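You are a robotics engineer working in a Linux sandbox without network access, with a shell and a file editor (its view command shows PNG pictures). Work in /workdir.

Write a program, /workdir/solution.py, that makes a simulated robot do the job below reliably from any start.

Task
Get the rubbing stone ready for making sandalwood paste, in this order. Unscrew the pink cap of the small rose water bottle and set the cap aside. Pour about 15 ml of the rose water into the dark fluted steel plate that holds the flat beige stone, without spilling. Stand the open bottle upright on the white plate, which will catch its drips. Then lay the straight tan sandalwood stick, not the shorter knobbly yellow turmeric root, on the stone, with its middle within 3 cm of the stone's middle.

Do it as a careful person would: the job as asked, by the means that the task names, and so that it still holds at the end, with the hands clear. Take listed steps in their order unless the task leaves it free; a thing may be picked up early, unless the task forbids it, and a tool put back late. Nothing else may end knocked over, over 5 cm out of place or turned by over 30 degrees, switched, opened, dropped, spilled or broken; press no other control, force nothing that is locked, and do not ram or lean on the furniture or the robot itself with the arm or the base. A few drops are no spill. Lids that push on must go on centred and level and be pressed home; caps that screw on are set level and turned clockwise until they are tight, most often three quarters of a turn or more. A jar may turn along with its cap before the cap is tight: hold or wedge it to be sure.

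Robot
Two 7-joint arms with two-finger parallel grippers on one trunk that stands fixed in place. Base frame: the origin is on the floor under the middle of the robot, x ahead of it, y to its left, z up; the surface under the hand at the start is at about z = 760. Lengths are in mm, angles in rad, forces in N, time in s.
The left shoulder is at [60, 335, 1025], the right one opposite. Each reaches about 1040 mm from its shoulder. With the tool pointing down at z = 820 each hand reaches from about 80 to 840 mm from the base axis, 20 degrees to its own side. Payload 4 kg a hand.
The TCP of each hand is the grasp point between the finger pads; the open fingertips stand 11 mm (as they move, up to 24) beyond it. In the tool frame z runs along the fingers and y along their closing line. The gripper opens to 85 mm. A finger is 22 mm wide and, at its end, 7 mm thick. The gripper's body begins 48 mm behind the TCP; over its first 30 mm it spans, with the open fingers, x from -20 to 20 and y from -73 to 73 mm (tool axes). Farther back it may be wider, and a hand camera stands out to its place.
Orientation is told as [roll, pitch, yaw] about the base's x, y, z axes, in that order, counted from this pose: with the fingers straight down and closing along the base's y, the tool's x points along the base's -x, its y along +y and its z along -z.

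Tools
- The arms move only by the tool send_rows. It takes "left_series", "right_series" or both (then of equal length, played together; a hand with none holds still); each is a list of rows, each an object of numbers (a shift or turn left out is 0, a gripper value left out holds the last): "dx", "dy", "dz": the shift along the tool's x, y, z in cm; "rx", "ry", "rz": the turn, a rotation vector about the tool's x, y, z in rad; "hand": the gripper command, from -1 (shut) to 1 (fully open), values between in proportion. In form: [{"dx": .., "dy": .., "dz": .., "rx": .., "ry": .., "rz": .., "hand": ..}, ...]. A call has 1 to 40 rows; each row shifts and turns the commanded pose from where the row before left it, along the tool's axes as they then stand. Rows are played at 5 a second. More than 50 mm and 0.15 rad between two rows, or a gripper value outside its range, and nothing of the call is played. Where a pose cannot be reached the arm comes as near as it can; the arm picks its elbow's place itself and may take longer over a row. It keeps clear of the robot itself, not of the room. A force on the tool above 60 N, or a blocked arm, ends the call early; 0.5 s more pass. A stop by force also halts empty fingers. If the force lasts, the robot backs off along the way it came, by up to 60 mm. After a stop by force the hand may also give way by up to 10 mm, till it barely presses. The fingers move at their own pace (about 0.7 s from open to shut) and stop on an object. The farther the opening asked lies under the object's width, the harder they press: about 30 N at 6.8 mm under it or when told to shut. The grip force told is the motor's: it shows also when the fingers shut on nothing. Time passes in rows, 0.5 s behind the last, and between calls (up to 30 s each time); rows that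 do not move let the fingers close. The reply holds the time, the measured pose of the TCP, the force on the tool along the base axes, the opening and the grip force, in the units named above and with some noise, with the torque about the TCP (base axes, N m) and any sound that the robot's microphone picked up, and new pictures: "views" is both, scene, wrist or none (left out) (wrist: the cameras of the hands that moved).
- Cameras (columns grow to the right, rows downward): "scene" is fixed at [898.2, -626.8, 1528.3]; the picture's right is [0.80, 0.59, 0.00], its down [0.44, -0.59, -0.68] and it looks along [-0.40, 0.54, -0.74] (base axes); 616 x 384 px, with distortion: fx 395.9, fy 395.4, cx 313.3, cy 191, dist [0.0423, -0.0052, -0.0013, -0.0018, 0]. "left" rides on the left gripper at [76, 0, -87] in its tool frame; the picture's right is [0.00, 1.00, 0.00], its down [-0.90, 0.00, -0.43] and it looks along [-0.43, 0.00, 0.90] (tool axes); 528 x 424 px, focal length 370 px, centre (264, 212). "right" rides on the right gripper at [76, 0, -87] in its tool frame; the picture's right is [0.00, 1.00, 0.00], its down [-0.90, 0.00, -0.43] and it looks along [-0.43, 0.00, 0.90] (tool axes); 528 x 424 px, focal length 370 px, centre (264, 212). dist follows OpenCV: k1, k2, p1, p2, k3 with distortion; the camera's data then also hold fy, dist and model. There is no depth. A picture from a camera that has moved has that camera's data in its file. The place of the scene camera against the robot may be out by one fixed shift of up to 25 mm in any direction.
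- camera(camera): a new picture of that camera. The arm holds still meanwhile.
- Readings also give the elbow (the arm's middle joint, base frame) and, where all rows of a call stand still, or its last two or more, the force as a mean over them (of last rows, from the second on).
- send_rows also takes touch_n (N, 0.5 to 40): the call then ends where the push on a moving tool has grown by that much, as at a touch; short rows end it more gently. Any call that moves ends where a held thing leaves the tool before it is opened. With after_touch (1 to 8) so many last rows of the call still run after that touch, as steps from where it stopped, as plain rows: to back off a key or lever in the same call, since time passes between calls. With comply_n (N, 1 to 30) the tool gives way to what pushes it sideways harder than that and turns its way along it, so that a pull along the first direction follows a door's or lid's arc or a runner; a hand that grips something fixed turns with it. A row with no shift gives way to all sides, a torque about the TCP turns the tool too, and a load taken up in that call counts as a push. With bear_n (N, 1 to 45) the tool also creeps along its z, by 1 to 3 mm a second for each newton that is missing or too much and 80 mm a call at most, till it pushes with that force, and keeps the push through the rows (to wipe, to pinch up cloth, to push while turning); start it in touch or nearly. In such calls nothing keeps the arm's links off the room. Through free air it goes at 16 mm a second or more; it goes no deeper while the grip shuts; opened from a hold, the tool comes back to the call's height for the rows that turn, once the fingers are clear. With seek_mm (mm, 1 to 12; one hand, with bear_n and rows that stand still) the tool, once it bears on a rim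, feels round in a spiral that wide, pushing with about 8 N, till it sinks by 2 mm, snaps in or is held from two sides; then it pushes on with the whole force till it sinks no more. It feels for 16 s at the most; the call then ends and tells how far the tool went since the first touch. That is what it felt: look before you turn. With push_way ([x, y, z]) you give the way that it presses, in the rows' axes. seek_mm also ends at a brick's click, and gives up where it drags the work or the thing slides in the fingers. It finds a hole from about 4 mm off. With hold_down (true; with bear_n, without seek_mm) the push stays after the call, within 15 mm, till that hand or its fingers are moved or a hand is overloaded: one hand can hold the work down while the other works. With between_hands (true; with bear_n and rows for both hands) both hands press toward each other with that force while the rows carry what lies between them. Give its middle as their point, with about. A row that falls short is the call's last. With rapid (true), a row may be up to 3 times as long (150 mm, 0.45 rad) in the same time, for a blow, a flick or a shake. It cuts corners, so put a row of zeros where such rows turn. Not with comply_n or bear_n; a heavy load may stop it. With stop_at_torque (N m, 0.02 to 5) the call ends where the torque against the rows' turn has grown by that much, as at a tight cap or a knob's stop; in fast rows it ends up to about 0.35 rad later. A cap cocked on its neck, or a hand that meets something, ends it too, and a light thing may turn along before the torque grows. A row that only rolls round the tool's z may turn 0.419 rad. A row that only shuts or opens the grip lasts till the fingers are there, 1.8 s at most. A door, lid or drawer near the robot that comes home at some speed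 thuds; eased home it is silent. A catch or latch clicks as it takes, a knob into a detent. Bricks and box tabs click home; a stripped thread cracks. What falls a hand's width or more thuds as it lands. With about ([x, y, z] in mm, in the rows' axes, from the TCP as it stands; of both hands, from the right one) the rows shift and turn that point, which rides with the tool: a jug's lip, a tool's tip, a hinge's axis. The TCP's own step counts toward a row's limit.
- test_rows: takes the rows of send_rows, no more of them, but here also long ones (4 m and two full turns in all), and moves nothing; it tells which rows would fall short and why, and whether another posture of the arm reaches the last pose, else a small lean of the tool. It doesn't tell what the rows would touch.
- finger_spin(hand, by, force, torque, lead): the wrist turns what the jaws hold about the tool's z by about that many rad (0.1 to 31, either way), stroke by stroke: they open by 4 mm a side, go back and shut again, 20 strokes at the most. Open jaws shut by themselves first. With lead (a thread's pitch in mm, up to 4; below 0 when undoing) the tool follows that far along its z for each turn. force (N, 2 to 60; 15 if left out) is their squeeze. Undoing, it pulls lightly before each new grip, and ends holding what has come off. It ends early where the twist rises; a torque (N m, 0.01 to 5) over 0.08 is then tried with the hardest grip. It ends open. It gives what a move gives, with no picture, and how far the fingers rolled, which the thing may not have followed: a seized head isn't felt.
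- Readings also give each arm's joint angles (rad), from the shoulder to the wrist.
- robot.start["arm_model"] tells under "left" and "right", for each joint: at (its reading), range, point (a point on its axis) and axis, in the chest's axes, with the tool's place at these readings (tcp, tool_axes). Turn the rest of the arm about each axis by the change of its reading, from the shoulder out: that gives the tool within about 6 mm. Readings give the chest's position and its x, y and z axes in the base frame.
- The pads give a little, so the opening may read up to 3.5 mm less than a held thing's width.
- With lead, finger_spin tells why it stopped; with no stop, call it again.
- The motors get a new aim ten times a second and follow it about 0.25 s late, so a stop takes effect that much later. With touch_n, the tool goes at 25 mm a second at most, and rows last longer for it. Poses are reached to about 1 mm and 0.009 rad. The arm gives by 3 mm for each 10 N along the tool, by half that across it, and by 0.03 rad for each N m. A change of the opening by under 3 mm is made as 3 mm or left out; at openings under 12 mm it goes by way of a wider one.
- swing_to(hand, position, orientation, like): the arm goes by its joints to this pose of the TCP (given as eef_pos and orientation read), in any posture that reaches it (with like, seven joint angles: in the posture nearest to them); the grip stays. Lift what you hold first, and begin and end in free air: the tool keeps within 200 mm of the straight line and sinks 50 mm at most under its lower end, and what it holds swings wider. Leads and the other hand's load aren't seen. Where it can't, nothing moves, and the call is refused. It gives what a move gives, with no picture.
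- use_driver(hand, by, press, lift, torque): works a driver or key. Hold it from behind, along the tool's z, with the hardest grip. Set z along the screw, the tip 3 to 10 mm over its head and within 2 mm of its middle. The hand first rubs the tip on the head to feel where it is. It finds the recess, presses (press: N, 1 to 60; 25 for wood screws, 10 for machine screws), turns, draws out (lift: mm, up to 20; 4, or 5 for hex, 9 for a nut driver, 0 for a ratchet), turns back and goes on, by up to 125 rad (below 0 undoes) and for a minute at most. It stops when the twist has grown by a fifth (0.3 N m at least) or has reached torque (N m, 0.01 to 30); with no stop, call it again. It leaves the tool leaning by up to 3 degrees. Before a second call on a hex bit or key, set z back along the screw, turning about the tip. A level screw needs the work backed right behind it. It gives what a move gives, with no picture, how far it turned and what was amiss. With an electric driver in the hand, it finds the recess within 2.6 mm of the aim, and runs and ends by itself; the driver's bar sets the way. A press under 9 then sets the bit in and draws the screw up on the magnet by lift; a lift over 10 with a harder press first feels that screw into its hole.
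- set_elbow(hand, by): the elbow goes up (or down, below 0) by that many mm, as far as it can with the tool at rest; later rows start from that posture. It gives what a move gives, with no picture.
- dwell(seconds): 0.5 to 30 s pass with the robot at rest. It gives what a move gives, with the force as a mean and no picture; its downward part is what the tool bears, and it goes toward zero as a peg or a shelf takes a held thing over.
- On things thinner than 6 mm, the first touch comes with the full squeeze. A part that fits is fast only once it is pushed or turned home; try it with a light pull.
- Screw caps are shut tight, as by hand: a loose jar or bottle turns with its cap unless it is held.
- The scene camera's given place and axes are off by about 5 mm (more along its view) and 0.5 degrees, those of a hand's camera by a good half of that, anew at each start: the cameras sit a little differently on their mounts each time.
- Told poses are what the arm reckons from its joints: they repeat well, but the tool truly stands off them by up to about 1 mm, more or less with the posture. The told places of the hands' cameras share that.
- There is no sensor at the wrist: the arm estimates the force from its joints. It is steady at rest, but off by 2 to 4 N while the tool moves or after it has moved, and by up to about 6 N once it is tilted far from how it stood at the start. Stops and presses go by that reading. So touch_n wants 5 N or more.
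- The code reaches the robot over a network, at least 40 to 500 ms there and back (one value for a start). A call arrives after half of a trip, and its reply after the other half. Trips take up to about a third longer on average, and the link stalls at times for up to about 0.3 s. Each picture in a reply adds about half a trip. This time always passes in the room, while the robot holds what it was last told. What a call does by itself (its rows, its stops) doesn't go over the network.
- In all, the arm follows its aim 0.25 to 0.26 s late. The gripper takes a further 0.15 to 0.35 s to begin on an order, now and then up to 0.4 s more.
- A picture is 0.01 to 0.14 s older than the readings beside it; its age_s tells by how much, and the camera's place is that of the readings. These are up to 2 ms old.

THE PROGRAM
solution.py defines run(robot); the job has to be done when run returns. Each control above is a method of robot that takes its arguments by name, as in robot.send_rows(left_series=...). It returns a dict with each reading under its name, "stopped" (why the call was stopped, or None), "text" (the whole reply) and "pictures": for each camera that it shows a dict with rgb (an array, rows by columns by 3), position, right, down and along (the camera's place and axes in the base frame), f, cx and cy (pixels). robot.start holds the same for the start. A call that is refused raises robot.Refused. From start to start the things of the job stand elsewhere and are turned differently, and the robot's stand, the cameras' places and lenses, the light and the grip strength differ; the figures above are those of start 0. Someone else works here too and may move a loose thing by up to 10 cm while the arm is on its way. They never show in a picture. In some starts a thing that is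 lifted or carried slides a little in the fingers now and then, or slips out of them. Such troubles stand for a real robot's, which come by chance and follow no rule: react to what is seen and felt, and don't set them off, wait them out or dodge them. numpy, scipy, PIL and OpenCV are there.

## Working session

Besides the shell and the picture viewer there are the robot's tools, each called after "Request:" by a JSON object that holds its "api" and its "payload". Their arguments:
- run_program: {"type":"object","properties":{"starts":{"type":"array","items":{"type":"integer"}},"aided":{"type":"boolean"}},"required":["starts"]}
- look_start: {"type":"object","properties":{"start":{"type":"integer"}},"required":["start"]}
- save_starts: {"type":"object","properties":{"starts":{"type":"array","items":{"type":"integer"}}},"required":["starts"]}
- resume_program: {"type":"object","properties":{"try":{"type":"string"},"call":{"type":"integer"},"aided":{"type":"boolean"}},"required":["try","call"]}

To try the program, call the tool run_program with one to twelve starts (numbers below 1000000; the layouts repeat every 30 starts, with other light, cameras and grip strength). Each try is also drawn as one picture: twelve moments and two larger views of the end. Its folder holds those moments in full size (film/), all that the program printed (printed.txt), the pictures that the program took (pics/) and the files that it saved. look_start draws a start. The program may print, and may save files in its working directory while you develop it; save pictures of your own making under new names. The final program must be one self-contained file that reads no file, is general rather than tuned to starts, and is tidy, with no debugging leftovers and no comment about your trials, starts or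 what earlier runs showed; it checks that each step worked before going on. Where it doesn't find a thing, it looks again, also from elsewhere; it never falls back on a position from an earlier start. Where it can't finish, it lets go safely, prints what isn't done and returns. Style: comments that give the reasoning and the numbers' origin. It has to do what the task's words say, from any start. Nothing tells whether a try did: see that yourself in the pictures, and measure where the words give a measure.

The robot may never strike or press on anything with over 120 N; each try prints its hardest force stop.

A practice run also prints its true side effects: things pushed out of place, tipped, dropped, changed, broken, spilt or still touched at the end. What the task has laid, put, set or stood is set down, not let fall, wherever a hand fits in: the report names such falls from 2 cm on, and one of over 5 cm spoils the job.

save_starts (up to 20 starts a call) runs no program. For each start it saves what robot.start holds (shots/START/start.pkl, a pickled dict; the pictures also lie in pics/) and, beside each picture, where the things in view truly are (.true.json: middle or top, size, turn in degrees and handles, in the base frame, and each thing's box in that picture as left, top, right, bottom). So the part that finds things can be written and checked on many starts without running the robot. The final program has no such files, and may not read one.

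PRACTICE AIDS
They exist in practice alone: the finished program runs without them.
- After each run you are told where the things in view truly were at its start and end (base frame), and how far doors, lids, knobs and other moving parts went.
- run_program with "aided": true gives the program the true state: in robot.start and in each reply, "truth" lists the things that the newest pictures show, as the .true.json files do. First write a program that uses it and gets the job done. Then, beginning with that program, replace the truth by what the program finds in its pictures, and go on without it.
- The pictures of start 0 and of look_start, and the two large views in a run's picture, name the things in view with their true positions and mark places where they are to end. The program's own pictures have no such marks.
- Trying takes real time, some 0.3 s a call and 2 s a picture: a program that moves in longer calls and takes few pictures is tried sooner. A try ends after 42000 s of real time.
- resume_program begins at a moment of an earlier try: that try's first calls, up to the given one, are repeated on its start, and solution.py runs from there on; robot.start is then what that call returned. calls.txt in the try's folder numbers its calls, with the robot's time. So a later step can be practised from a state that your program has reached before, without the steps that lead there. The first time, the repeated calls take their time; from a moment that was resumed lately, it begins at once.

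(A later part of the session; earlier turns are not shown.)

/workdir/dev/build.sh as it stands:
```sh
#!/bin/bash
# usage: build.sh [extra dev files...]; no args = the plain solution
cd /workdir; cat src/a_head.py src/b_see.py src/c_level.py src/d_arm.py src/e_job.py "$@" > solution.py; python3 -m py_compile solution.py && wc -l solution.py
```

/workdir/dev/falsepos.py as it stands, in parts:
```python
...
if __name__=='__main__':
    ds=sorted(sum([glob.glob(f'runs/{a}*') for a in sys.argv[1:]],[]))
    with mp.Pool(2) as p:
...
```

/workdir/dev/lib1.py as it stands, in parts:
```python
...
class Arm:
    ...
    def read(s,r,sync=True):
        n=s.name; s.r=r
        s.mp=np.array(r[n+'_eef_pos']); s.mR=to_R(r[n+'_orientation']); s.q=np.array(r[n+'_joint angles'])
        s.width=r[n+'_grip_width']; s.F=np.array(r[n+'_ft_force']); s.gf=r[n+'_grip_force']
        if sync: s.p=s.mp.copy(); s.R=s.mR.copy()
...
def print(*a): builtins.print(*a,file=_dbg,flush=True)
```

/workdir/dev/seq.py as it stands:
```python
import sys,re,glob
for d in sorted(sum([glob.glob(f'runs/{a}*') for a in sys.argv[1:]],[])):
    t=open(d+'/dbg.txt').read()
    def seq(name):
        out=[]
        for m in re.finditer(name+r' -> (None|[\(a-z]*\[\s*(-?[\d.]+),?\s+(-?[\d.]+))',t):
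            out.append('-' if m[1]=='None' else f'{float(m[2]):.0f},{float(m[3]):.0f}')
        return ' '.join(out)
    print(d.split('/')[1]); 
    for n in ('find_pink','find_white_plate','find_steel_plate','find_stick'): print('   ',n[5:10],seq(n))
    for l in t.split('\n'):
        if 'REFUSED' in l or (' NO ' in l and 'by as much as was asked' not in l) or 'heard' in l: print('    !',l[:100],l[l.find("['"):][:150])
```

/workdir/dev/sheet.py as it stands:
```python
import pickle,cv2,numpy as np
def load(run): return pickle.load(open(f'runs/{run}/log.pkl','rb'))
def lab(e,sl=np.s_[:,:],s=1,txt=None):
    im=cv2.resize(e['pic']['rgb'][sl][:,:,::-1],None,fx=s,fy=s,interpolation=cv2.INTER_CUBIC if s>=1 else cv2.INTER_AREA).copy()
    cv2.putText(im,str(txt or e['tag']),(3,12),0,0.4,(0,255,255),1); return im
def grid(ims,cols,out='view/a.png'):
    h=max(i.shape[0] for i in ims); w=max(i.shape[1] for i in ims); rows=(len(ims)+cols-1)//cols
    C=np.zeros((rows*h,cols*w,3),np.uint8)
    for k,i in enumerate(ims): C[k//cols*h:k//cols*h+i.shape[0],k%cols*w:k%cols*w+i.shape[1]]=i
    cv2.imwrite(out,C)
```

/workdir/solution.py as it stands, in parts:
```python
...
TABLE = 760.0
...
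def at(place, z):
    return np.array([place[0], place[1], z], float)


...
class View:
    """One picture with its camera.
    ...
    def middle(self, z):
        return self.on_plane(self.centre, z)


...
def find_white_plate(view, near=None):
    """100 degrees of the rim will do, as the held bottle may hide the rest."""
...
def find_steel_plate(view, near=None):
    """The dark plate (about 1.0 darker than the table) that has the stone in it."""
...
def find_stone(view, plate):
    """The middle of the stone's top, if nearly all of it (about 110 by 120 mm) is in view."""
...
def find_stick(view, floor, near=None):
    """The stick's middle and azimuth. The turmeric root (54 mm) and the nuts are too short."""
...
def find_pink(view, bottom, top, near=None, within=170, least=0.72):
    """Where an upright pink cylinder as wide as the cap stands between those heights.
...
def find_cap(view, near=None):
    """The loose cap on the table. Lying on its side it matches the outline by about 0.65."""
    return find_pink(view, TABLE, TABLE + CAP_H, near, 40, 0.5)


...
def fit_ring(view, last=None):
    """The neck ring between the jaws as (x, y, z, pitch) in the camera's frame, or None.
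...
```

```bash
cd /workdir && sed -n 880,1220p solution.py
```

```text
        left = self.left
        for _ in range(3):
            reply = left.note(self.robot.finger_spin(hand="left", by=-12, force=40, torque=1.5, lead=-3))
            if "come off" in reply["text"]:
                return left.move(left.p + 50 * UP, step=10, touch_n=12) and self.holds_cap()
        return False

    def unscrew_cap(self):
        left, right = self.left, self.right
        self.survey()
        self.grasp_bottle()
        self.locate_cap()
        self.reseat()   # the right camera alone can be 10 mm out in depth
        for _ in range(4):
            left.move(self.bottle + (CAP_TOP - CAP_H + CAP_GRIP) * UP, step=10, touch_n=10)
            left.grip(0)
            if not (self.holds_cap() and self.twist_off()):
                left.grip(44)
                left.go(self.bottle + 190 * UP)
                left.unwind()
            right.grip(0)
            view = right.look()
            self.capped = share(view, circle(self.bottle + CAP_TOP * UP, 6), is_pink) > 0.5
            if not self.capped:
                break
        else:
            raise Trouble("the cap did not come off")
        # The bottle still stands where it was measured from above, so the bare ring now
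        # shows how far the right camera is off its told mount.
        ring = fit_ring(view)
        if ring is not None:
            in_tool = right.axes.T @ (self.bottle + RING_H * UP - right.p)
            right.camera_shift = in_tool - CAMERA - CAMERA_AXES @ ring[:3]

    def fetch_cap(self):
        """Pick up a cap that has slipped out. The right hand makes room for that."""
        left = self.left
        print("The cap is not in the fingers: looking for it.")
        places = [left.p] + TABLE_PLACES
        if self.holds_bottle():
            left.park()
            self.back_off()
            self.right.park()
        cap = left.search("the cap", find_cap, places)
        # Next to the bottle, a lean of 20 degrees keeps the gripper's body off it.
        near = apart(cap, self.bottle) < 130
        axes = aim(azimuth_of(cap - self.bottle), rad(110)) if near else aim(left.bearing(cap), rad(90))
        for back in (200, 90):
            left.go(cap + CAP_GRIP * UP - back * axes[:, 2], axes, opening=50)
            cap = find_cap(left.look(), cap)
            if cap is None:
                return
        left.move(cap + CAP_GRIP * UP, step=10, touch_n=8)
        left.grip(0)
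        left.move(self.cap_way(left.p), step=20)

    def cap_way(self, place):
        """The cap is carried low, except where the gripper has to pass over the bottle."""
        return at(place, TABLE + np.interp(apart(place, self.bottle), [115, 190], [195, 62]))

    def set_cap_aside(self):
        left = self.left
        for _ in range(4):
            if not self.holds_cap():
                self.fetch_cap()
            # On the way the wrist turns back from the end of its range, the cap staying level.
            axes = turn(UP, 0.7 * left.roll) @ left.axes
            way = [(self.cap_way(p), a) for p, a in left.line(at(self.spot, left.p[2]), axes, step=15)]
            if self.holds_cap() and left.play(way) and self.holds_cap():
                left.lower(TABLE + CAP_GRIP)
                left.grip(50)
                left.go(at(self.spot, TABLE + 130))
                if find_cap(left.look(), self.spot) is not None:
                    left.park()
                    return
        raise Trouble("the cap could not be set aside")

    # ---- pouring

    def station(self):
        """Where the level is read: short of the steel plate, with bare table behind."""
        return at(self.steel + [-215, -20, 0], TABLE)

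    def measure_level(self):
        """The height of the water in the bottle, from two readings that agree."""
        levels = []
        for attempt, tilts in enumerate(((0, 22), (28, 8), (-6, 14), (18, 0))):
            place = self.station() + attempt // 2 * np.array([-30, -40, 0])
            self.regrip_if_needed()
            evidence = []
            for tilt in tilts:
                # A second at rest lets the water settle.
                self.carry(self.bottle_pose(place, rad(70), CARRY_H, rad(tilt)), rest=6)
                view = self.check_ring()
                evidence.append(level_evidence(view, self.ring))
            level = read_level(evidence)
            if level is not None:
                for other in levels:
                    if abs(level - other) < 2:
                        return (level + other) / 2
                levels.append(level)
        if len(levels) != 1:
            raise Trouble("the water level cannot be seen")
        return levels[0]

    def watch_steel_plate(self):
        """How far the plate has moved. The left hand looks from its side, out of the way."""
        eye = at(self.steel + [-150, 210, 0], TABLE + 390)
        self.left.move(*camera_pose(eye, rad(-50), rad(58)), opening=85)
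        seen = find_steel_plate(self.left.look(), self.steel)
        if seen is None:
            seen = self.left.search("the steel plate", find_steel_plate, [self.steel] + TABLE_PLACES)
        moved, self.steel = apart(seen, self.steel), seen
        return moved

    def pour_pose(self, tilt):
        """The bottle tips mostly by a roll of the wrist, as the plate is too far for a nod.

        Facing 70 degrees off the way of the pour slopes the hand down at the bottle, which
        lifts its knuckles over the rim and lets the mouth come down to about 55 mm.
        """
        toward = self.right.bearing(self.steel) - rad(75)
        clear = np.interp(tilt, rad([55, 70]), [CARRY_H, POUR_CLEAR])
        return self.bottle_pose(self.steel, toward + rad(70), clear, tilt, toward)

    def dose(self, level, tilt):
        """Tip the bottle over the plate to that tilt and back. True if it did not slide."""
        ready = tilt_leaving(level) - rad(10)   # the water is still short of the lip
        self.watch_steel_plate()
        for _ in range(4):
            self.carry(self.pour_pose(rad(50)))
            self.check_ring()
            self.play_holding([self.pour_pose(t) for t in np.linspace(rad(50), ready, 12)])
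            if self.watch_steel_plate() < 12:
                break
        else:
            raise Trouble("the steel plate does not stay in one place")
        self.carry(self.pour_pose(ready))
        self.check_ring()
        ring = self.ring
        # Half a degree is 2 ml, and the arm arrives no better. So it stops just short, and
        # takes the last small step from the pose that it then reads.
        for tilts in (np.linspace(ready, tilt - rad(0.8), 13), np.full(18, tilt),
                      np.linspace(tilt, ready - rad(8), 8)):
            self.play_holding([self.pour_pose(t) for t in tilts])
        # The last drop gets time to fall while the mouth is still over the plate.
        self.carry(self.pour_pose(rad(50)), rest=6)
        self.check_ring()
        return self.ring is ring

    def pour(self):
        """Dose till the level has fallen by 15 ml, less 1.5 at most."""
        level = self.measure_level()
        self.full = self.full or level
        goal = self.full - WANTED_ML / ML_PER_MM
        tilt, doses = tilt_leaving(goal), 0
        while (poured := (self.full - level) * ML_PER_MM) < WANTED_ML - 1.5:
            if doses == 6:
                raise Trouble(f"only {poured:.0f} ml came out")
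            steady = self.dose(level, tilt)
            before, level, doses = level, self.measure_level(), doses + 1
            print(f"Tilted to {np.degrees(tilt):.1f} degrees: the level went from {before:.1f} to {level:.1f} mm.")
            # One short dose is mostly chance or a slide's doing, so its tilt is tried once more.
            if steady and doses > 1:
                tilt += 0.7 * (tilt_leaving(goal) - tilt_leaving(level))
        print(f"Poured {poured:.1f} ml.")

    # ---- standing the bottle on the white plate

    def white_plate_moved(self, view):
        """How far the plate is from where it was thought. The left hand helps if it is hidden."""
        seen = find_white_plate(view, self.white)
        if seen is None:
            seen = self.left.search("the white plate", find_white_plate, [self.white] + TABLE_PLACES)
        moved, self.white = apart(seen, self.white), seen
        return moved

    def bring_to_white_plate(self):
        """The plate is seen from just short of it, then felt: its rim is 13 mm over its floor."""
        self.left.park()
        for _ in range(5):
            self.regrip_if_needed()
            facing = self.facing(self.white)
            self.carry(self.bottle_pose(self.white - 110 * heading(facing), facing, CARRY_H + 30, rad(15)))
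            if self.white_plate_moved(self.check_ring()) > 40:
                continue
            foot = self.standing(self.white)
            if self.put_down(foot):
                self.bottle = foot
                return
            self.lift()
        raise Trouble("the bottle could not be brought onto the white plate")

    def stand_bottle(self):
        """Done once the bottle is seen upright within 45 mm of the plate's middle, on its flat."""
        right = self.right
        for _ in range(3):
            self.with_bottle(self.bring_to_white_plate)
            self.back_off()
            facing = self.facing(self.bottle)
            right.go(self.bottle + 230 * UP - 120 * heading(facing), aim(facing, rad(25)))
            view = right.look()
            right.park()
            self.white_plate_moved(view)
            if self.see_bottle(view, self.bottle, 45) is None:
                self.find_bottle()
            if apart(self.bottle, self.white) < 45:
                return
        raise Trouble("the bottle does not stand on the white plate")

    # ---- the stick

    def stick_grasp(self, stick, azimuth, stone, shift):
        """Jaws across the stick, as steep as the arm can be both here and at the stone.

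        At the very end of its reach the hand takes the stick by its near end.
        """
        for along, dip in [(s, d) for s in (shift, -28) for d in rad(np.arange(85, 29, -5))]:
            axes = aim(azimuth, dip)
            # The pads' lowest corner (they are 22 mm wide) stays 2.5 mm above the stick's foot.
            high = 2.5 + FINGERTIP * np.sin(dip) + 11 * np.cos(dip)
            p = stick + high * UP + (along - (high - STICK_H / 2) / np.tan(dip)) * heading(azimuth)
            there = stone + p - stick + 40 * UP, aim(self.left.bearing(stone), dip)
            if all(self.left.reaches(*pose) for pose in ((p, axes), (p + 50 * UP, axes), there)):
                break
        return p, axes, dip

    def locate_stone(self):
        left = self.left
        for height in (300, 300, 360):
            view = left.look_at(self.steel, height, left.bearing(self.steel))
            plate = find_steel_plate(view, self.steel)
            stone = None if plate is None else find_stone(view, plate)
            if stone is not None:
                self.steel = plate
                return stone, view
            self.steel = left.search("the steel plate", find_steel_plate, [self.steel] + TABLE_PLACES)
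        raise Trouble("the stone was not found")

    def holds_stick(self):
        return 11 < self.left.width < 25

    def pick_stick(self, stick, azimuth, stone, shift):
        """Gives the stick's middle in the tool frame and the tool's dip, or None."""
        left = self.left
        for back in (110, 45):
            p, axes, dip = self.stick_grasp(stick, azimuth, stone, shift)
            # Fingers 31 mm apart pass the 19 mm stick and still fit in beside a bowl.
            left.go(p - back * unit(axes[:, 2] - 0.5 * UP), axes, opening=50 if back > 50 else 31)
            seen = find_stick(left.look(), stick[2], stick)
            if seen is not None:
                moved = apart(seen[0], stick)
                stick, azimuth = seen
            if back > 50 and seen is None or seen is not None and moved > 15:
                return None
        p, axes, dip = self.stick_grasp(stick, azimuth, stone, shift)
        left.move(p + 25 * UP, axes, step=15)
        left.move(p, step=5, touch_n=8)
        if left.p[2] < p[2] + 5:
            left.grip(0)
            middle = left.axes.T @ (stick - left.p) * [1, 0, 1]
            if self.holds_stick() and left.move(left.p + 45 * UP, step=12) and self.holds_stick():
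                return middle, dip
        left.grip(31)
        left.move(left.p + 60 * UP)
        return None

    def place_stick(self, middle, dip, stone):
        """The plate has to be seen under the stick, as a push on its rim flicks the water out."""
        left = self.left
        high = 30
        for _ in range(5):
            axes = aim(left.bearing(stone), dip)
            p = stone - axes @ middle
            left.move(p + high * UP, axes, step=22)
            plate = find_steel_plate(left.look(), self.steel)
            if not self.holds_stick():
                break
            if plate is None:
                high = min(high + 110, 250)
            elif apart(plate, self.steel) > 12:
                stone, self.steel, high = stone + plate - self.steel, plate, 30
            else:
                left.lower(p[2])
                break
        else:
            raise Trouble("the steel plate is not seen under the stick")
        left.grip(36)
        left.move(left.p + 60 * UP, step=15)

    def lay_stick(self):
        """Done once the stick is seen within 18 mm, which leaves a margin to the 30 asked."""
        left = self.left
        places = TABLE_PLACES
        shifts = [0, 0, -15, 15, 0, -15, 15]   # where along the stick each try takes hold
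        while True:
            stone, view = self.locate_stone()
            found = find_stick(view, stone[2], stone)
            if found is not None and apart(found[0], stone) < 18:
                print(f"The stick lies {apart(found[0], stone):.0f} mm from the stone's middle.")
                return
            if not shifts:
                raise Trouble("the stick could not be laid on the stone")
            if found is None or apart(found[0], self.steel) > STEEL_R - 10:
                found = left.search("the sandalwood stick", lambda v: find_stick(v, TABLE), places)
                places = [found[0]] + TABLE_PLACES
            elif apart(found[0], stone) > 35:   # partly on the rim, which the fingers must not press
                found = at(found[0], TABLE + STEEL_H), found[1]
            held = self.pick_stick(*found, stone, shifts.pop(0))
            if held is not None:
                self.place_stick(*held, stone)

    def let_go(self):
        """Put down whatever is still held, and take the hands away."""
        if self.holds_cap() or self.holds_stick():
            self.left.feel_down(TABLE + FINGERTIP, 6, step=5)
            self.left.grip(44)
        self.left.park()
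        if self.holds_bottle():
            self.release_bottle()
        self.right.park()


def run(robot):
    job = Job(robot)
    steps = [("unscrew the cap", job.unscrew_cap),
             ("set the cap aside", job.set_cap_aside),
             ("pour 15 ml into the steel plate", lambda: job.with_bottle(job.pour)),
             ("stand the bottle on the white plate", job.stand_bottle),
             ("lay the stick on the stone", job.lay_stick)]
    try:
        while steps:
            steps[0][1]()
            steps.pop(0)
        print("Done.")
    except (Trouble, robot.Refused) as error:
        print(f"Stopped, as {error}. Not done: " + "; ".join(name for name, _ in steps) + ".")
    try:
        job.let_go()
    except (Trouble, robot.Refused) as error:
        print(f"The hands could not be parked, as {error}.")
```

```bash
cd /workdir && python dev/seq.py 032 | cut -c1-220; python dev/margins.py 032
```

```text
032_start67
    pink 436,-108 436,-105 436,-104 435,-105 435,-105 435,-103 434,-102 535,392 400,-323
    white 400,-326 400,-324 401,-323
    steel 728,197 721,200 721,200 728,198 728,198 728,198
    stick - 642,27 641,30 641,30 726,196
032_start70
    pink 397,5 399,-1 399,-2 400,-2 400,-2 400,4 399,4 536,400 462,-196
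    white 462,-192 463,-194 463,-193
    steel 727,149 724,152 724,152 727,148 727,148 727,148
    stick 714,29 714,22 714,22 726,143
032_start71
    pink 518,75 521,67 520,66 518,61 518,62 523,72 519,72 551,433 496,-102
    white 493,-110 496,-105 496,-104
    steel 776,249 774,249 774,250 777,248 776,248 777,248
    stick 797,95 798,88 797,88 775,244
032_start72
    pink 493,47 495,42 494,42 492,38 492,40 493,43 494,48 536,401 457,-201
    white 454,-206 455,-198 456,-198
    steel 728,197 723,201 723,201 725,198 726,198 726,198
    stick - 618,66 616,67 616,67 725,194
032_start73
    pink 621,216 616,217 617,218 616,215 617,216 617,218 619,218 551,401 507,-322
    white 510,-315 509,-321 509,-320
    steel 777,195 772,201 772,202 777,198 777,199 778,197
    stick 755,32 754,24 755,27 754,27 776,193
032_start74
    pink 580,18 575,18 575,18 575,18 574,17 574,13 576,21 550,401 465,-345
    white 466,-346 466,-345 467,-344
    steel 783,150 775,152 775,152 780,149 780,149 780,149
    stick - 664,18 662,16 662,16 775,147
032_start75
    pink 416,145 418,141 419,141 418,138 418,138 420,150 420,144 551,429 453,-125
    white 451,-126 454,-125 454,-124
    steel 775,247 773,253 773,254 778,249 778,250 778,249
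    stick 758,111 758,104 758,105 757,105 776,246
032_start76
    pink 590,156 587,156 587,155 587,157 586,154 584,160 591,158 538,401 472,-285
    white 473,-283 474,-283 474,-282
    steel 728,196 725,204 725,204 728,200 728,200 728,200
    stick - 625,70 626,70 624,70 729,195
    !        SWING REFUSED left it found no way there; nothing moved d
032_start77
    pink 567,205 560,203 560,202 560,203 560,202 562,204 559,205 550,400 471,-144
    white 470,-139 472,-144 472,-144
    steel 779,200 775,202 775,203 778,199 777,199 778,199
    stick 736,44 734,36 734,36 734,36 777,194
032_start78
    pink 437,197 436,196 437,196 436,194 436,195 437,195 435,196 513,350 513,352 512,352 550,399 437,194 437,194 436,192 437,193 546,-206
    white 547,-201 545,-204 546,-204
    steel 778,196 773,198 773,198 778,196 775,197 778,196
    stick - 925,78 925,78
    !  119.3 l set_cap_aside NO [549.8 400.8 822.6] e [-0.2  0.8  0.6] w 0.0 F [0.5, -1.9, 0.3] q [ 0.3  0 ['stopped in row 18 (left hand): the held thing left the tool; the commanded pose is now the measured one']
032_start79
    pink 489,188 495,194 495,194 496,197 495,195 493,199 494,186 549,401 494,192 494,192 493,192 493,191 548,-68
    white 551,-66 550,-67 550,-66
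    steel 771,145 774,151 774,152 778,148 774,149 776,148
    stick - 928,-20 930,-20 774,144
    !  155.0 r lift/carry/play_holding NO [493.8 188.7 867.1] e [0.3 0.3 0.6] w 38.0 F [-2.8, -4.2, 0.0] q ['stopped in row 4 (right hand): the held thing left the tool; the commanded pose is now the measured one']
find_pink l fetch_cap 3 [0.93 0.97 0.97] .. 0.97 .. [0.93 0.97 0.97]
find_pink l find_bottle 11 [0.83 0.93 0.94 0.94] .. 0.95 .. [0.98 0.99 0.99]
find_pink l locate_cap 22 [0.96 0.96 0.96 0.97] .. 0.98 .. [0.98 0.98 0.99]
find_pink l set_cap_aside 11 [0.96 0.96 0.96 0.97] .. 0.97 .. [0.97 0.97 0.98]
find_pink r close_in h4 cap 22 [0.91 0.95 0.96 0.96] .. 0.98 .. [0.99 0.99 0.99]
find_pink r close_in h4 ring 4 [0.88 0.92 0.95 0.95] .. 0.935 .. [0.92 0.95 0.95]
find_pink r close_in h6 cap 11 [0.96 0.96 0.98 0.98] .. 0.98 .. [0.98 0.98 0.99]
find_pink r close_in h6 ring 2 [0.92 0.96] .. 0.94 .. [0.92 0.96]
find_pink r close_in h8 cap 11 [0.92 0.92 0.94 0.94] .. 0.96 .. [0.97 0.97 0.98]
find_pink r close_in h8 ring 2 [0.88 0.91] .. 0.895 .. [0.88 0.91]
find_pink r stand_bottle 11 [0.81 0.85 0.85 0.88] .. 0.9 .. [0.92 0.93 0.95]
find_steel_plate l locate_stone 22 [320 330 340 340] .. 340.0 .. [360 360 360]
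find_steel_plate l locate_stone scale 22 [0.99  0.99  0.994 0.995] .. 1.0114999999999998 .. [1.022 1.025 1.027]
find_steel_plate l place_stick 11 [200 210 220 220] .. 220.0 .. [240 240 250]
find_steel_plate l place_stick scale 11 [0.971 0.976 0.989 0.998] .. 1.019 .. [1.024 1.026 1.04 ]
find_steel_plate l survey 11 [290 330 330 330] .. 340.0 .. [350 360 360]
find_steel_plate l survey scale 11 [0.999 1.    1.001 1.002] .. 1.01 .. [1.015 1.016 1.018]
find_steel_plate l watch_steel_plate 22 [190 210 220 220] .. 245.0 .. [290 310 310]
find_steel_plate l watch_steel_plate scale 22 [0.991 0.991 1.01  1.011] .. 1.013 .. [1.021 1.022 1.022]
find_stick l lay_stick len 11 [85 85 86 86] .. 86.0 .. [87 87 89]
find_stick l lay_stick wid 11 [17 17 18 18] .. 18.0 .. [19 19 19]
find_stick l locate_stone NONE 6 ['2_start67:33', '2_start72:33', '2_start74:33', '2_start76:33', '2_start78:40', '2_start79:38']
find_stick l locate_stone len 16 [81 82 82 83] .. 88.0 .. [89 89 90]
find_stick l locate_stone wid 16 [19 19 19 19] .. 19.0 .. [22 22 23]
find_stick l pick_stick h3 len 11 [85 86 87 88] .. 89.0 .. [89 90 90]
find_stick l pick_stick h3 wid 11 [17 18 18 18] .. 18.0 .. [18 18 19]
find_stick l pick_stick h4 len 11 [85 86 86 86] .. 87.0 .. [88 89 89]
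find_stick l pick_stick h4 wid 11 [17 18 18 18] .. 18.0 .. [18 18 18]
find_white_plate r check_ring 11 [180 180 190 210] .. 260.0 .. [260 260 260]
find_white_plate r check_ring scale 11 [0.976 0.977 0.979 0.981] .. 0.996 .. [1.007 1.014 1.02 ]
find_white_plate r stand_bottle 11 [190 210 240 260] .. 310.0 .. [340 360 360]
find_white_plate r stand_bottle scale 11 [0.986 0.986 0.988 0.989] .. 0.999 .. [1.006 1.013 1.017]
find_white_plate r survey 11 [220 270 270 300] .. 360.0 .. [360 360 360]
find_white_plate r survey scale 11 [0.989 0.993 0.997 0.998] .. 1.002 .. [1.009 1.014 1.015]
```

```bash
cd /workdir && python - <<'E'
import numpy as np
from scipy.optimize import least_squares
b=np.zeros((0,2))
try:
    f=least_squares(lambda c: np.linalg.norm(b-c[:2],axis=1)-c[2]*88,np.r_[1,1,1.0],loss="cauchy", f_scale=2.0, x_scale=[1, 1, 0.01],bounds=([-np.inf, -np.inf, 0.96], [np.inf, np.inf, 1.04]))
    print('ok',f.x,f.fun)
except Exception as e: print('ERR',repr(e))
E
python -m pyflakes solution.py 2>&1 | head; grep -n -i -E "start|trial|tried|run[s ]|earlier|debug" solution.py; awk 'length>115' solution.py | wc -l
python - <<'E'
import re,ast
s=open('/workdir/solution.py').read(); t=ast.parse(s)
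names=[]
for n in ast.walk(t):
    if isinstance(n,(ast.FunctionDef,ast.ClassDef)): names.append(n.name)
for n in t.body:
    if isinstance(n,ast.Assign):
        for x in ast.walk(n.targets[0]):
            if isinstance(x,ast.Name): names.append(x.id)
print([n for n in set(names) if len(re.findall(r'\b'+n+r'\b',s))<2])
E
```

```text
ok [1. 1. 1.] []
python3.13: No module named pyflakes
434:# that its work starts from. The left works from above, with its upper arm well off the
436:# side, which needs its wrist bent the other way than at the start.
447:        model = robot.start["arm_model"][name]
451:        self.note(robot.start)
518:        The force is only estimated from the joints, so a touch well above z is tried again
1042:            # One short dose is mostly chance or a slide's doing, so its tilt is tried once more.
0
['run']
```

```bash
cd /workdir && cat > dev/fuzz.py <<'E'
"""Run every finder on every logged picture (also where the thing is absent) to look for exceptions."""
import sys,glob,os,warnings,traceback; sys.path.insert(0,'dev')
from sheet import load
exec(open('solution.py').read())
warnings.simplefilter('error')
rng=np.random.default_rng(0); n=0; bad=0
for d in sorted(sum([glob.glob(f'runs/{a}*') for a in sys.argv[1:]],[])):
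    L=load(os.path.basename(d)); tint={}
    for i,e in enumerate(L):
        v=View(e['pic'],tint.get(e['hand'])); tint[e['hand']]=v.table_tint
        near=at(v.middle(TABLE)+rng.normal(0,120,3),TABLE)
        for name,f in dict(w=lambda:find_white_plate(v,near),s=lambda:find_steel_plate(v,near),st=lambda:find_stone(v,near),
             k=lambda:find_stick(v,TABLE,near),p=lambda:find_pink(v,TABLE+105,TABLE+126),c=lambda:find_cap(v),r=lambda:fit_ring(v)).items():
            n+=1
            try: f()
            except Exception as x: bad+=1; print(d,i,e['tag'],name,repr(x)[:100],traceback.extract_tb(x.__traceback__)[2].lineno)
print(n,bad)
E
time python dev/fuzz.py 032_start70 032_start73 032_start76 032_start78 032_start79 2>&1 | tail -20
```

```text
Traceback (most recent call last):
  File "/workdir/dev/sheet.py", line 2, in load
    def load(run): return pickle.load(open(f'runs/{run}/log.pkl','rb'))
ResourceWarning: unclosed file <_io.BufferedReader name='runs/032_start73/log.pkl'>
Exception ignored in: <_io.FileIO name='runs/032_start76/log.pkl' mode='rb' closefd=True>
Traceback (most recent call last):
  File "/workdir/dev/sheet.py", line 2, in load
    def load(run): return pickle.load(open(f'runs/{run}/log.pkl','rb'))
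ResourceWarning: unclosed file <_io.BufferedReader name='runs/032_start76/log.pkl'>
Exception ignored in: <_io.FileIO name='runs/032_start78/log.pkl' mode='rb' closefd=True>
Traceback (most recent call last):
  File "/workdir/dev/sheet.py", line 2, in load
    def load(run): return pickle.load(open(f'runs/{run}/log.pkl','rb'))
ResourceWarning: unclosed file <_io.BufferedReader name='runs/032_start78/log.pkl'>
Exception ignored in: <_io.FileIO name='runs/032_start79/log.pkl' mode='rb' closefd=True>
Traceback (most recent call last):
  File "/workdir/dev/sheet.py", line 2, in load
    def load(run): return pickle.load(open(f'runs/{run}/log.pkl','rb'))
ResourceWarning: unclosed file <_io.BufferedReader name='runs/032_start79/log.pkl'>
1449 0
real	0m40.150s
user	0m37.513s
sys	0m0.343s
```

```bash
cd /workdir && sed -i 's/which needs its wrist bent the other way than at the start\./which needs its wrist bent the other way than for work from above./' src/d_arm.py && dev/build.sh && sed -n 432,438p solution.py && grep -c -E "pickle|open\(|dbg" solution.py; python -c "import ast;ast.parse(open('solution.py').read())"; md5sum solution.py; cp solution.py dev/solution_final_candidate.py
```

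```text
1220 solution.py

# Rest poses, clear of the table and of the other arm, each with the posture (joint angles)
# that its work starts from. The left works from above, with its upper arm well off the
# upright, where joints 1 and 3 would wind up against each other. The right works from the
# side, which needs its wrist bent the other way than for work from above.
REST = {"left": ([600, 520, 1060], aim(rad(20), rad(80)), [-0.7, 0.6, -0.8, 1.1, 0.5, 1.4, -0.3]),
        "right": ([420, -400, 1080], aim(rad(60), rad(25)), [-0.5, 0.5, 0.3, 1.8, 2.1, -1.6, -0.6])}
0
88f25fbec6f4477b478f3143736fe290  solution.py
```

Request:
{"api": "run_program", "payload": {"starts": [20,21,22,23,24,25,26,27,28,29], "aided": false}}

```text
start 20: the program ran to its end; ended at 303 s after 125 calls; force stops 0; side effects: none; picture: runs/033_start20/film.png
truly, at the start (base frame, mm): rose water bottle middle [614.0, 16.0, 821.0], turned 91.0 degrees; fluted steel plate middle [775.0, 199.0, 771.0], turned -90.0 degrees; side plate middle [510.0, -374.0, 770.0], turned 9.0 degrees; sandalwood stick middle [739.0, 15.0, 768.0], turned 0.0 degrees; rubbing stone top [768.0, 191.0, 775.0], turned -90.0 degrees; lid middle [614.0, 16.0, 878.0], turned 91.0 degrees; face-pack spatula middle [745.0, -136.0, 764.0], turned 7.0 degrees; lid middle [800.0, -270.0, 800.0], turned -90.0 degrees; teaspoon middle [755.0, -185.0, 767.0], turned -4.0 degrees; rubbing stone middle [775.0, 192.0, 769.0], turned -90.0 degrees; small steel bowl middle [745.0, -55.0, 775.0], turned -90.0 degrees; little glass jar middle [800.0, -270.0, 781.0], turned -90.0 degrees; sponge middle [760.0, -430.0, 776.0]; wide steel bowl middle [745.0, 475.0, 776.0], turned -90.0 degrees
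truly, at the end (base frame, mm): rose water bottle middle [508.0, -377.0, 828.0], turned 78.0 degrees; fluted steel plate middle [775.0, 199.0, 771.0], turned -90.0 degrees; side plate middle [510.0, -374.0, 770.0], turned 9.0 degrees; sandalwood stick middle [776.0, 193.0, 783.0], turned -11.0 degrees; rubbing stone top [768.0, 191.0, 775.0], turned -90.0 degrees; lid middle [549.0, 408.0, 768.0], turned -40.0 degrees; wide steel bowl middle [745.0, 475.0, 776.0], turned -90.0 degrees; almond middle [695.0, 414.0, 764.0], turned -50.0 degrees; nutmeg middle [770.0, 620.0, 769.0], turned -70.0 degrees; turmeric root middle [865.0, 500.0, 767.0], turned -25.0 degrees; hand mirror middle [740.0, 800.0, 766.0], turned -82.0 degrees
truly, parts that move: dial turns from 0 (shut) to 355 (open) degrees: 0 at the start, 0 to 0 on the way, 0 at the end
Tilted to 89.0 degrees: the level went from 46.6 to 32.7 mm.
Poured 17.4 ml.
The stick lies 2 mm from the stone's middle.
Done.

start 21: the program ran to its end; ended at 265 s after 124 calls; force stops 0; side effects: none; picture: runs/033_start21/film.png
truly, at the start (base frame, mm): rose water bottle middle [554.0, 110.0, 821.0], turned 101.0 degrees; fluted steel plate middle [775.0, 249.0, 771.0], turned -90.0 degrees; side plate middle [523.0, -204.0, 770.0], turned -53.0 degrees; sandalwood stick middle [806.0, 82.0, 768.0], turned 0.0 degrees; rubbing stone top [768.0, 241.0, 775.0], turned -90.0 degrees; lid middle [554.0, 110.0, 878.0], turned 101.0 degrees; face-pack spatula middle [745.0, -86.0, 764.0], turned 7.0 degrees
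truly, at the end (base frame, mm): rose water bottle middle [525.0, -204.0, 828.0], turned 91.0 degrees; fluted steel plate middle [775.0, 249.0, 771.0], turned -90.0 degrees; side plate middle [523.0, -204.0, 770.0], turned -53.0 degrees; sandalwood stick middle [775.0, 244.0, 783.0], turned -8.0 degrees; rubbing stone top [768.0, 241.0, 775.0], turned -90.0 degrees; lid middle [570.0, 452.0, 768.0], turned -9.0 degrees; almond middle [695.0, 464.0, 764.0], turned -50.0 degrees; wide steel bowl middle [745.0, 525.0, 776.0], turned -90.0 degrees; nutmeg middle [770.0, 670.0, 769.0], turned -70.0 degrees; turmeric root middle [865.0, 551.0, 767.0], turned -25.0 degrees; rubbing stone middle [776.0, 242.0, 769.0], turned -90.0 degrees; hand mirror middle [740.0, 850.0, 766.0], turned -82.0 degrees
truly, parts that move: left table drawer slides from 0 (shut) to 300 (open) mm: 0 at the start, 0 to 0 on the way, 0 at the end; dial turns from 0 (shut) to 355 (open) degrees: 0 at the start, 0 to 0 on the way, 0 at the end
Tilted to 89.2 degrees: the level went from 45.7 to 33.2 mm.
Poured 15.7 ml.
The stick lies 1 mm from the stone's middle.
Done.

start 22: the program ran to its end; ended at 291 s after 125 calls; force stops 0; side effects: none; picture: runs/033_start22/film.png
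truly, at the start (base frame, mm): rose water bottle middle [510.0, -82.0, 821.0], turned 135.0 degrees; fluted steel plate middle [775.0, 149.0, 771.0], turned -90.0 degrees; side plate middle [511.0, -346.0, 770.0], turned -150.0 degrees; sandalwood stick middle [764.0, -17.0, 768.0], turned 0.0 degrees; rubbing stone top [768.0, 141.0, 775.0], turned -90.0 degrees; lid middle [510.0, -82.0, 878.0], turned 135.0 degrees; face-pack spatula middle [745.0, -186.0, 764.0], turned 7.0 degrees; lid middle [800.0, -320.0, 800.0], turned -90.0 degrees; teaspoon middle [755.0, -235.0, 767.0], turned -4.0 degrees; small steel bowl middle [745.0, -105.0, 775.0], turned -90.0 degrees; right table drawer middle [577.0, -165.0, 645.0], slid to 0.0 (shut 0.0, open 300.0); little glass jar middle [800.0, -320.0, 781.0], turned -90.0 degrees; sponge middle [760.0, -480.0, 776.0]
truly, at the end (base frame, mm): rose water bottle middle [512.0, -346.0, 828.0], turned 125.0 degrees; fluted steel plate middle [775.0, 149.0, 771.0], turned -90.0 degrees; side plate middle [511.0, -346.0, 770.0], turned -150.0 degrees; sandalwood stick middle [774.0, 144.0, 783.0], turned -15.0 degrees; rubbing stone top [768.0, 141.0, 775.0], turned -90.0 degrees; lid middle [550.0, 400.0, 768.0], turned 10.0 degrees; wide steel bowl middle [745.0, 425.0, 776.0], turned -90.0 degrees; nutmeg middle [770.0, 570.0, 769.0], turned -70.0 degrees; almond middle [695.0, 364.0, 764.0], turned -50.0 degrees; hand mirror middle [740.0, 750.0, 766.0], turned -82.0 degrees; turmeric root middle [865.0, 450.0, 767.0], turned -25.0 degrees
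truly, parts that move: right table drawer slides from 0 (shut) to 300 (open) mm: 0 at the start, 0 to 0 on the way, 0 at the end; left table drawer slides from 0 (shut) to 300 (open) mm: 0 at the start, 0 to 0 on the way, 0 at the end; dial turns from 0 (shut) to 355 (open) degrees: 0 at the start, 0 to 0 on the way, 0 at the end
Tilted to 86.4 degrees: the level went from 55.4 to 43.7 mm.
Poured 14.6 ml.
The stick lies 1 mm from the stone's middle.
Done.

start 23: the program ran to its end; ended at 284 s after 125 calls; force stops 0; side effects: none; picture: runs/033_start23/film.png
truly, at the start (base frame, mm): rose water bottle middle [517.0, 165.0, 821.0], turned 32.0 degrees; fluted steel plate middle [726.0, 249.0, 771.0], turned -90.0 degrees; side plate middle [480.0, -338.0, 770.0], turned -93.0 degrees; sandalwood stick middle [603.0, 101.0, 768.0], turned 0.0 degrees; rubbing stone top [718.0, 241.0, 775.0], turned -90.0 degrees; lid middle [517.0, 165.0, 878.0], turned 32.0 degrees; face-pack spatula middle [695.0, -86.0, 764.0], turned 7.0 degrees; small steel bowl middle [695.0, -5.0, 775.0], turned -90.0 degrees; rubbing stone middle [725.0, 242.0, 769.0], turned -90.0 degrees; teaspoon middle [705.0, -135.0, 767.0], turned -4.0 degrees; lid middle [750.0, -220.0, 800.0], turned -90.0 degrees; almond middle [645.0, 464.0, 764.0], turned -50.0 degrees; little glass jar middle [750.0, -220.0, 781.0], turned -90.0 degrees
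truly, at the end (base frame, mm): rose water bottle middle [479.0, -339.0, 828.0], turned 15.0 degrees; fluted steel plate middle [726.0, 249.0, 771.0], turned -90.0 degrees; side plate middle [480.0, -338.0, 770.0], turned -93.0 degrees; sandalwood stick middle [724.0, 243.0, 783.0], turned -8.0 degrees; rubbing stone top [718.0, 241.0, 775.0], turned -90.0 degrees; wide steel bowl middle [695.0, 525.0, 776.0], turned -90.0 degrees; almond middle [645.0, 464.0, 764.0], turned -50.0 degrees; lid middle [533.0, 440.0, 768.0], turned -58.0 degrees; nutmeg middle [720.0, 670.0, 769.0], turned -70.0 degrees; turmeric root middle [815.0, 550.0, 767.0], turned -25.0 degrees; sponge middle [710.0, -380.0, 776.0]; rubbing stone middle [726.0, 242.0, 769.0], turned -90.0 degrees; hand mirror middle [690.0, 850.0, 766.0], turned -82.0 degrees
truly, parts that move: dial turns from 0 (shut) to 355 (open) degrees: 0 at the start, 0 to 0 on the way, 0 at the end
Tilted to 89.4 degrees: the level went from 45.1 to 33.5 mm.
Poured 14.5 ml.
The stick lies 1 mm from the stone's middle.
Done.

start 24: the program ran to its end; ended at 293 s after 141 calls; force stops 0; side effects: none; picture: runs/033_start24/film.png
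truly, at the start (base frame, mm): rose water bottle middle [444.0, 81.0, 821.0], turned -56.0 degrees; fluted steel plate middle [775.0, 199.0, 771.0], turned -90.0 degrees; side plate middle [519.0, -301.0, 770.0], turned 54.0 degrees; sandalwood stick middle [687.0, 46.0, 768.0], turned 0.0 degrees; rubbing stone top [768.0, 191.0, 775.0], turned -90.0 degrees; lid middle [444.0, 81.0, 878.0], turned -56.0 degrees; almond middle [695.0, 414.0, 764.0], turned -50.0 degrees; rubbing stone middle [775.0, 192.0, 769.0], turned -90.0 degrees; face-pack spatula middle [745.0, -136.0, 764.0], turned 7.0 degrees; almond middle [730.0, 478.0, 768.0], turned 105.0 degrees
truly, at the end (base frame, mm): rose water bottle middle [519.0, -302.0, 828.0], turned -81.0 degrees; fluted steel plate middle [775.0, 199.0, 771.0], turned -90.0 degrees; side plate middle [519.0, -301.0, 770.0], turned 54.0 degrees; sandalwood stick middle [775.0, 192.0, 783.0], turned -12.0 degrees; rubbing stone top [768.0, 191.0, 775.0], turned -90.0 degrees; lid middle [551.0, 401.0, 768.0], turned -149.0 degrees; wide steel bowl middle [745.0, 475.0, 776.0], turned -90.0 degrees; almond middle [695.0, 414.0, 764.0], turned -50.0 degrees; almond middle [748.0, 491.0, 768.0], turned 80.0 degrees; nutmeg middle [770.0, 620.0, 769.0], turned -70.0 degrees; turmeric root middle [865.0, 501.0, 767.0], turned -25.0 degrees; hand mirror middle [740.0, 800.0, 766.0], turned -82.0 degrees
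truly, parts that move: dial turns from 0 (shut) to 355 (open) degrees: 0 at the start, 0 to 0 on the way, 0 at the end
The bottle has slipped in the jaws: standing it down and taking it anew.
Tilted to 86.8 degrees: the level went from 53.9 to 40.7 mm.
Poured 16.6 ml.
The stick lies 1 mm from the stone's middle.
Done.

start 25: the program ran to its end; ended at 332 s after 171 calls; force stops 0; side effects: none; picture: runs/033_start25/film.png
truly, at the start (base frame, mm): rose water bottle middle [408.0, 86.0, 821.0], turned 16.0 degrees; fluted steel plate middle [776.0, 249.0, 771.0], turned -90.0 degrees; side plate middle [496.0, -291.0, 770.0], turned 110.0 degrees; sandalwood stick middle [780.0, 100.0, 768.0], turned 0.0 degrees; rubbing stone top [768.0, 241.0, 775.0], turned -90.0 degrees; lid middle [408.0, 86.0, 878.0], turned 16.0 degrees; face-pack spatula middle [745.0, -86.0, 764.0], turned 7.0 degrees; small steel bowl middle [745.0, -5.0, 775.0], turned -90.0 degrees
truly, at the end (base frame, mm): rose water bottle middle [498.0, -290.0, 828.0], turned -15.0 degrees; fluted steel plate middle [776.0, 249.0, 771.0], turned -90.0 degrees; side plate middle [496.0, -291.0, 770.0], turned 110.0 degrees; sandalwood stick middle [775.0, 241.0, 783.0], turned -7.0 degrees; rubbing stone top [768.0, 241.0, 775.0], turned -90.0 degrees; lid middle [550.0, 429.0, 768.0], turned 48.0 degrees; almond middle [695.0, 464.0, 764.0], turned -50.0 degrees; wide steel bowl middle [745.0, 525.0, 776.0], turned -90.0 degrees; turmeric root middle [865.0, 550.0, 767.0], turned -25.0 degrees; rubbing stone middle [775.0, 242.0, 769.0], turned -90.0 degrees
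truly, parts that move: left table drawer slides from 0 (shut) to 300 (open) mm: 0 at the start, 0 to 0 on the way, 0 at the end; dial turns from 0 (shut) to 355 (open) degrees: 0 at the start, 0 to 0 on the way, 0 at the end
The cap is not in the fingers: looking for it.
The bottle has slipped in the jaws: standing it down and taking it anew.
Tilted to 86.9 degrees: the level went from 53.7 to 40.6 mm.
Poured 16.5 ml.
The stick lies 2 mm from the stone's middle.
Done.

start 26: the program ran to its end; ended at 253 s after 124 calls; force stops 0; side effects: none; picture: runs/033_start26/film.png
truly, at the start (base frame, mm): rose water bottle middle [564.0, 284.0, 821.0], turned 174.0 degrees; fluted steel plate middle [776.0, 249.0, 771.0], turned -90.0 degrees; side plate middle [498.0, -5.0, 770.0], turned -34.0 degrees; sandalwood stick middle [808.0, 68.0, 768.0], turned 0.0 degrees; rubbing stone top [768.0, 241.0, 775.0], turned -90.0 degrees; lid middle [564.0, 284.0, 878.0], turned 174.0 degrees; face-pack spatula middle [745.0, -86.0, 764.0], turned 7.0 degrees; small steel bowl middle [745.0, -5.0, 775.0], turned -90.0 degrees; almond middle [695.0, 464.0, 764.0], turned -50.0 degrees
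truly, at the end (base frame, mm): rose water bottle middle [497.0, -4.0, 828.0], turned 164.0 degrees; fluted steel plate middle [776.0, 249.0, 771.0], turned -90.0 degrees; side plate middle [498.0, -5.0, 770.0], turned -34.0 degrees; sandalwood stick middle [775.0, 246.0, 783.0], turned -7.0 degrees; rubbing stone top [768.0, 241.0, 775.0], turned -90.0 degrees; lid middle [553.0, 476.0, 768.0], turned 75.0 degrees; almond middle [695.0, 464.0, 764.0], turned -50.0 degrees; almond middle [730.0, 528.0, 768.0], turned 105.0 degrees; wide steel bowl middle [745.0, 525.0, 776.0], turned -90.0 degrees; almond middle [700.0, 611.0, 764.0], turned 30.0 degrees; almond middle [745.0, 511.0, 768.0], turned -70.0 degrees; almond middle [748.0, 541.0, 768.0], turned 80.0 degrees; almond middle [765.0, 524.0, 768.0], turned -85.0 degrees; nutmeg middle [770.0, 670.0, 769.0], turned -70.0 degrees; turmeric root middle [865.0, 550.0, 767.0], turned -25.0 degrees; rubbing stone middle [775.0, 242.0, 769.0], turned -90.0 degrees
Tilted to 86.1 degrees: the level went from 56.2 to 45.2 mm.
Poured 13.9 ml.
The stick lies 1 mm from the stone's middle.
Done.

start 27: the program ran to its end; ended at 351 s after 179 calls; force stops 0; side effects: none; picture: runs/033_start27/film.png
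truly, at the start (base frame, mm): rose water bottle middle [387.0, 123.0, 821.0], turned 4.0 degrees; fluted steel plate middle [725.0, 199.0, 771.0], turned -90.0 degrees; side plate middle [441.0, -369.0, 770.0], turned 126.0 degrees; sandalwood stick middle [695.0, 32.0, 768.0], turned 0.0 degrees; rubbing stone top [718.0, 191.0, 775.0], turned -90.0 degrees; lid middle [387.0, 123.0, 878.0], turned 4.0 degrees; face-pack spatula middle [695.0, -136.0, 764.0], turned 7.0 degrees; small steel bowl middle [695.0, -55.0, 775.0], turned -90.0 degrees; teaspoon middle [705.0, -185.0, 767.0], turned -4.0 degrees; lid middle [750.0, -270.0, 800.0], turned -90.0 degrees; right table drawer middle [527.0, -115.0, 645.0], slid to 0.0 (shut 0.0, open 300.0)
truly, at the end (base frame, mm): rose water bottle middle [440.0, -367.0, 828.0], turned -12.0 degrees; fluted steel plate middle [725.0, 199.0, 771.0], turned -90.0 degrees; side plate middle [441.0, -369.0, 770.0], turned 126.0 degrees; sandalwood stick middle [725.0, 195.0, 783.0], turned -12.0 degrees; rubbing stone top [718.0, 191.0, 775.0], turned -90.0 degrees; wide steel bowl middle [695.0, 475.0, 776.0], turned -90.0 degrees; almond middle [645.0, 414.0, 764.0], turned -50.0 degrees; lid middle [534.0, 400.0, 768.0], turned -66.0 degrees; nutmeg middle [720.0, 620.0, 769.0], turned -70.0 degrees; turmeric root middle [815.0, 501.0, 767.0], turned -25.0 degrees; sponge middle [710.0, -430.0, 776.0]
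truly, parts that move: right table drawer slides from 0 (shut) to 300 (open) mm: 0 at the start, 0 to 0 on the way, 0 at the end; kitchen scale tare button slides from 0 (shut) to 2 (open) mm: -0 at the start, -0 to -0 on the way, -0 at the end; dial turns from 0 (shut) to 355 (open) degrees: 0 at the start, 0 to 0 on the way, 0 at the end
The bottle has slipped in the jaws: standing it down and taking it anew.
Tilted to 87.8 degrees: the level went from 50.7 to 40.1 mm.
The bottle has slid by 8 mm and 4 degrees: taking it anew.
Tilted to 87.8 degrees: the level went from 40.1 to 38.9 mm.
Poured 14.9 ml.
The stick lies 2 mm from the stone's middle.
Done.

start 28: the program ran to its end; ended at 267 s after 125 calls; force stops 0; side effects: none; picture: runs/033_start28/film.png
truly, at the start (base frame, mm): rose water bottle middle [409.0, 174.0, 821.0], turned 148.0 degrees; fluted steel plate middle [725.0, 199.0, 771.0], turned -90.0 degrees; side plate middle [499.0, -368.0, 770.0], turned 95.0 degrees; sandalwood stick middle [632.0, 52.0, 768.0], turned 0.0 degrees; rubbing stone top [718.0, 191.0, 775.0], turned -90.0 degrees; lid middle [409.0, 174.0, 878.0], turned 148.0 degrees; almond middle [645.0, 414.0, 764.0], turned -50.0 degrees; face-pack spatula middle [695.0, -136.0, 764.0], turned 7.0 degrees; small steel bowl middle [695.0, -55.0, 775.0], turned -90.0 degrees; almond middle [695.0, 461.0, 768.0], turned -70.0 degrees; wide steel bowl middle [695.0, 475.0, 776.0], turned -90.0 degrees; rubbing stone middle [725.0, 192.0, 769.0], turned -90.0 degrees; part-rubbed almond middle [710.0, 450.0, 768.0], turned -91.0 degrees; teaspoon middle [705.0, -185.0, 767.0], turned -4.0 degrees; lid middle [750.0, -270.0, 800.0], turned -90.0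 degrees; almond middle [715.0, 474.0, 768.0], turned -85.0 degrees
truly, at the end (base frame, mm): rose water bottle middle [500.0, -368.0, 828.0], turned 124.0 degrees; fluted steel plate middle [725.0, 199.0, 771.0], turned -90.0 degrees; side plate middle [499.0, -368.0, 770.0], turned 95.0 degrees; sandalwood stick middle [726.0, 191.0, 783.0], turned -12.0 degrees; rubbing stone top [718.0, 191.0, 775.0], turned -90.0 degrees; wide steel bowl middle [695.0, 475.0, 776.0], turned -90.0 degrees; almond middle [645.0, 414.0, 764.0], turned -50.0 degrees; lid middle [538.0, 400.0, 768.0], turned 78.0 degrees; nutmeg middle [720.0, 620.0, 769.0], turned -70.0 degrees; turmeric root middle [815.0, 500.0, 767.0], turned -25.0 degrees; hand mirror middle [690.0, 800.0, 766.0], turned -82.0 degrees; sponge middle [710.0, -430.0, 776.0]; lid middle [750.0, -270.0, 800.0], turned -90.0 degrees
truly, parts that move: dial turns from 0 (shut) to 355 (open) degrees: 0 at the start, 0 to 0 on the way, 0 at the end
Tilted to 88.1 degrees: the level went from 49.5 to 37.8 mm.
Poured 14.7 ml.
The stick lies 2 mm from the stone's middle.
Done.

start 29: the program ran to its end; ended at 252 s after 127 calls; force stops 0; side effects: none; picture: runs/033_start29/film.png
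truly, at the start (base frame, mm): rose water bottle middle [561.0, 41.0, 821.0], turned -178.0 degrees; fluted steel plate middle [775.0, 149.0, 771.0], turned -90.0 degrees; side plate middle [512.0, -160.0, 770.0], turned 171.0 degrees; sandalwood stick middle [685.0, -39.0, 768.0], turned 0.0 degrees; rubbing stone top [768.0, 141.0, 775.0], turned -90.0 degrees; lid middle [561.0, 41.0, 878.0], turned -178.0 degrees; small steel bowl middle [745.0, -105.0, 775.0], turned -90.0 degrees; face-pack spatula middle [745.0, -186.0, 764.0], turned 7.0 degrees; teaspoon middle [755.0, -235.0, 767.0], turned -4.0 degrees; right table drawer middle [577.0, -165.0, 645.0], slid to 0.0 (shut 0.0, open 300.0); lid middle [800.0, -320.0, 800.0], turned -90.0 degrees; little glass jar middle [800.0, -320.0, 781.0], turned -90.0 degrees
truly, at the end (base frame, mm): rose water bottle middle [513.0, -162.0, 828.0], turned -178.0 degrees; fluted steel plate middle [775.0, 149.0, 771.0], turned -90.0 degrees; side plate middle [512.0, -160.0, 770.0], turned 171.0 degrees; sandalwood stick middle [774.0, 144.0, 783.0], turned -15.0 degrees; rubbing stone top [768.0, 141.0, 775.0], turned -90.0 degrees; almond middle [700.0, 511.0, 764.0], turned 30.0 degrees; lid middle [550.0, 399.0, 768.0], turned 69.0 degrees; almond middle [730.0, 428.0, 768.0], turned 105.0 degrees; wide steel bowl middle [745.0, 425.0, 776.0], turned -90.0 degrees; almond middle [748.0, 441.0, 768.0], turned 80.0 degrees; nutmeg middle [770.0, 570.0, 769.0], turned -70.0 degrees; almond middle [745.0, 411.0, 768.0], turned -70.0 degrees; almond middle [695.0, 364.0, 764.0], turned -50.0 degrees; almond middle [765.0, 424.0, 768.0], turned -85.0 degrees; part-rubbed almond middle [760.0, 400.0, 768.0], turned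 -91.0 degrees; hand mirror middle [740.0, 750.0, 766.0], turned -82.0 degrees
truly, parts that move: right table drawer slides from 0 (shut) to 300 (open) mm: 0 at the start, 0 to 0 on the way, 0 at the end
Tilted to 88.8 degrees: the level went from 47.0 to 36.0 mm.
Poured 13.9 ml.
The stick lies 0 mm from the stone's middle.
Done.
```

```bash
cd /workdir && md5sum solution.py dev/solution_final_candidate.py && ls runs/033_start25 runs/033_start25/film && for s in 24 25 27; do echo == $s; grep -n -i -E "left the tool|thud|stopped|heard" runs/033_start$s/calls.txt | cut -c1-200 | head; done; head -5 runs/033_start25/calls.txt | cut -c1-200
```

```text
88f25fbec6f4477b478f3143736fe290  solution.py
88f25fbec6f4477b478f3143736fe290  dev/solution_final_candidate.py
runs/033_start25:
calls.txt
film
film.png
pics
printed.txt
solution.py

runs/033_start25/film:
00_0s.png
01_27s.png
02_48s.png
03_59s.png
04_80s.png
05_123s.png
06_149s.png
07_178s.png
08_210s.png
09_237s.png
10_285s.png
11_332s.png
== 24
== 25
== 27
1 9.3 s swing_to
2 11.1 s send_rows
3 14.1 s send_rows
4 15.9 s send_rows
5 16.0 s camera
```

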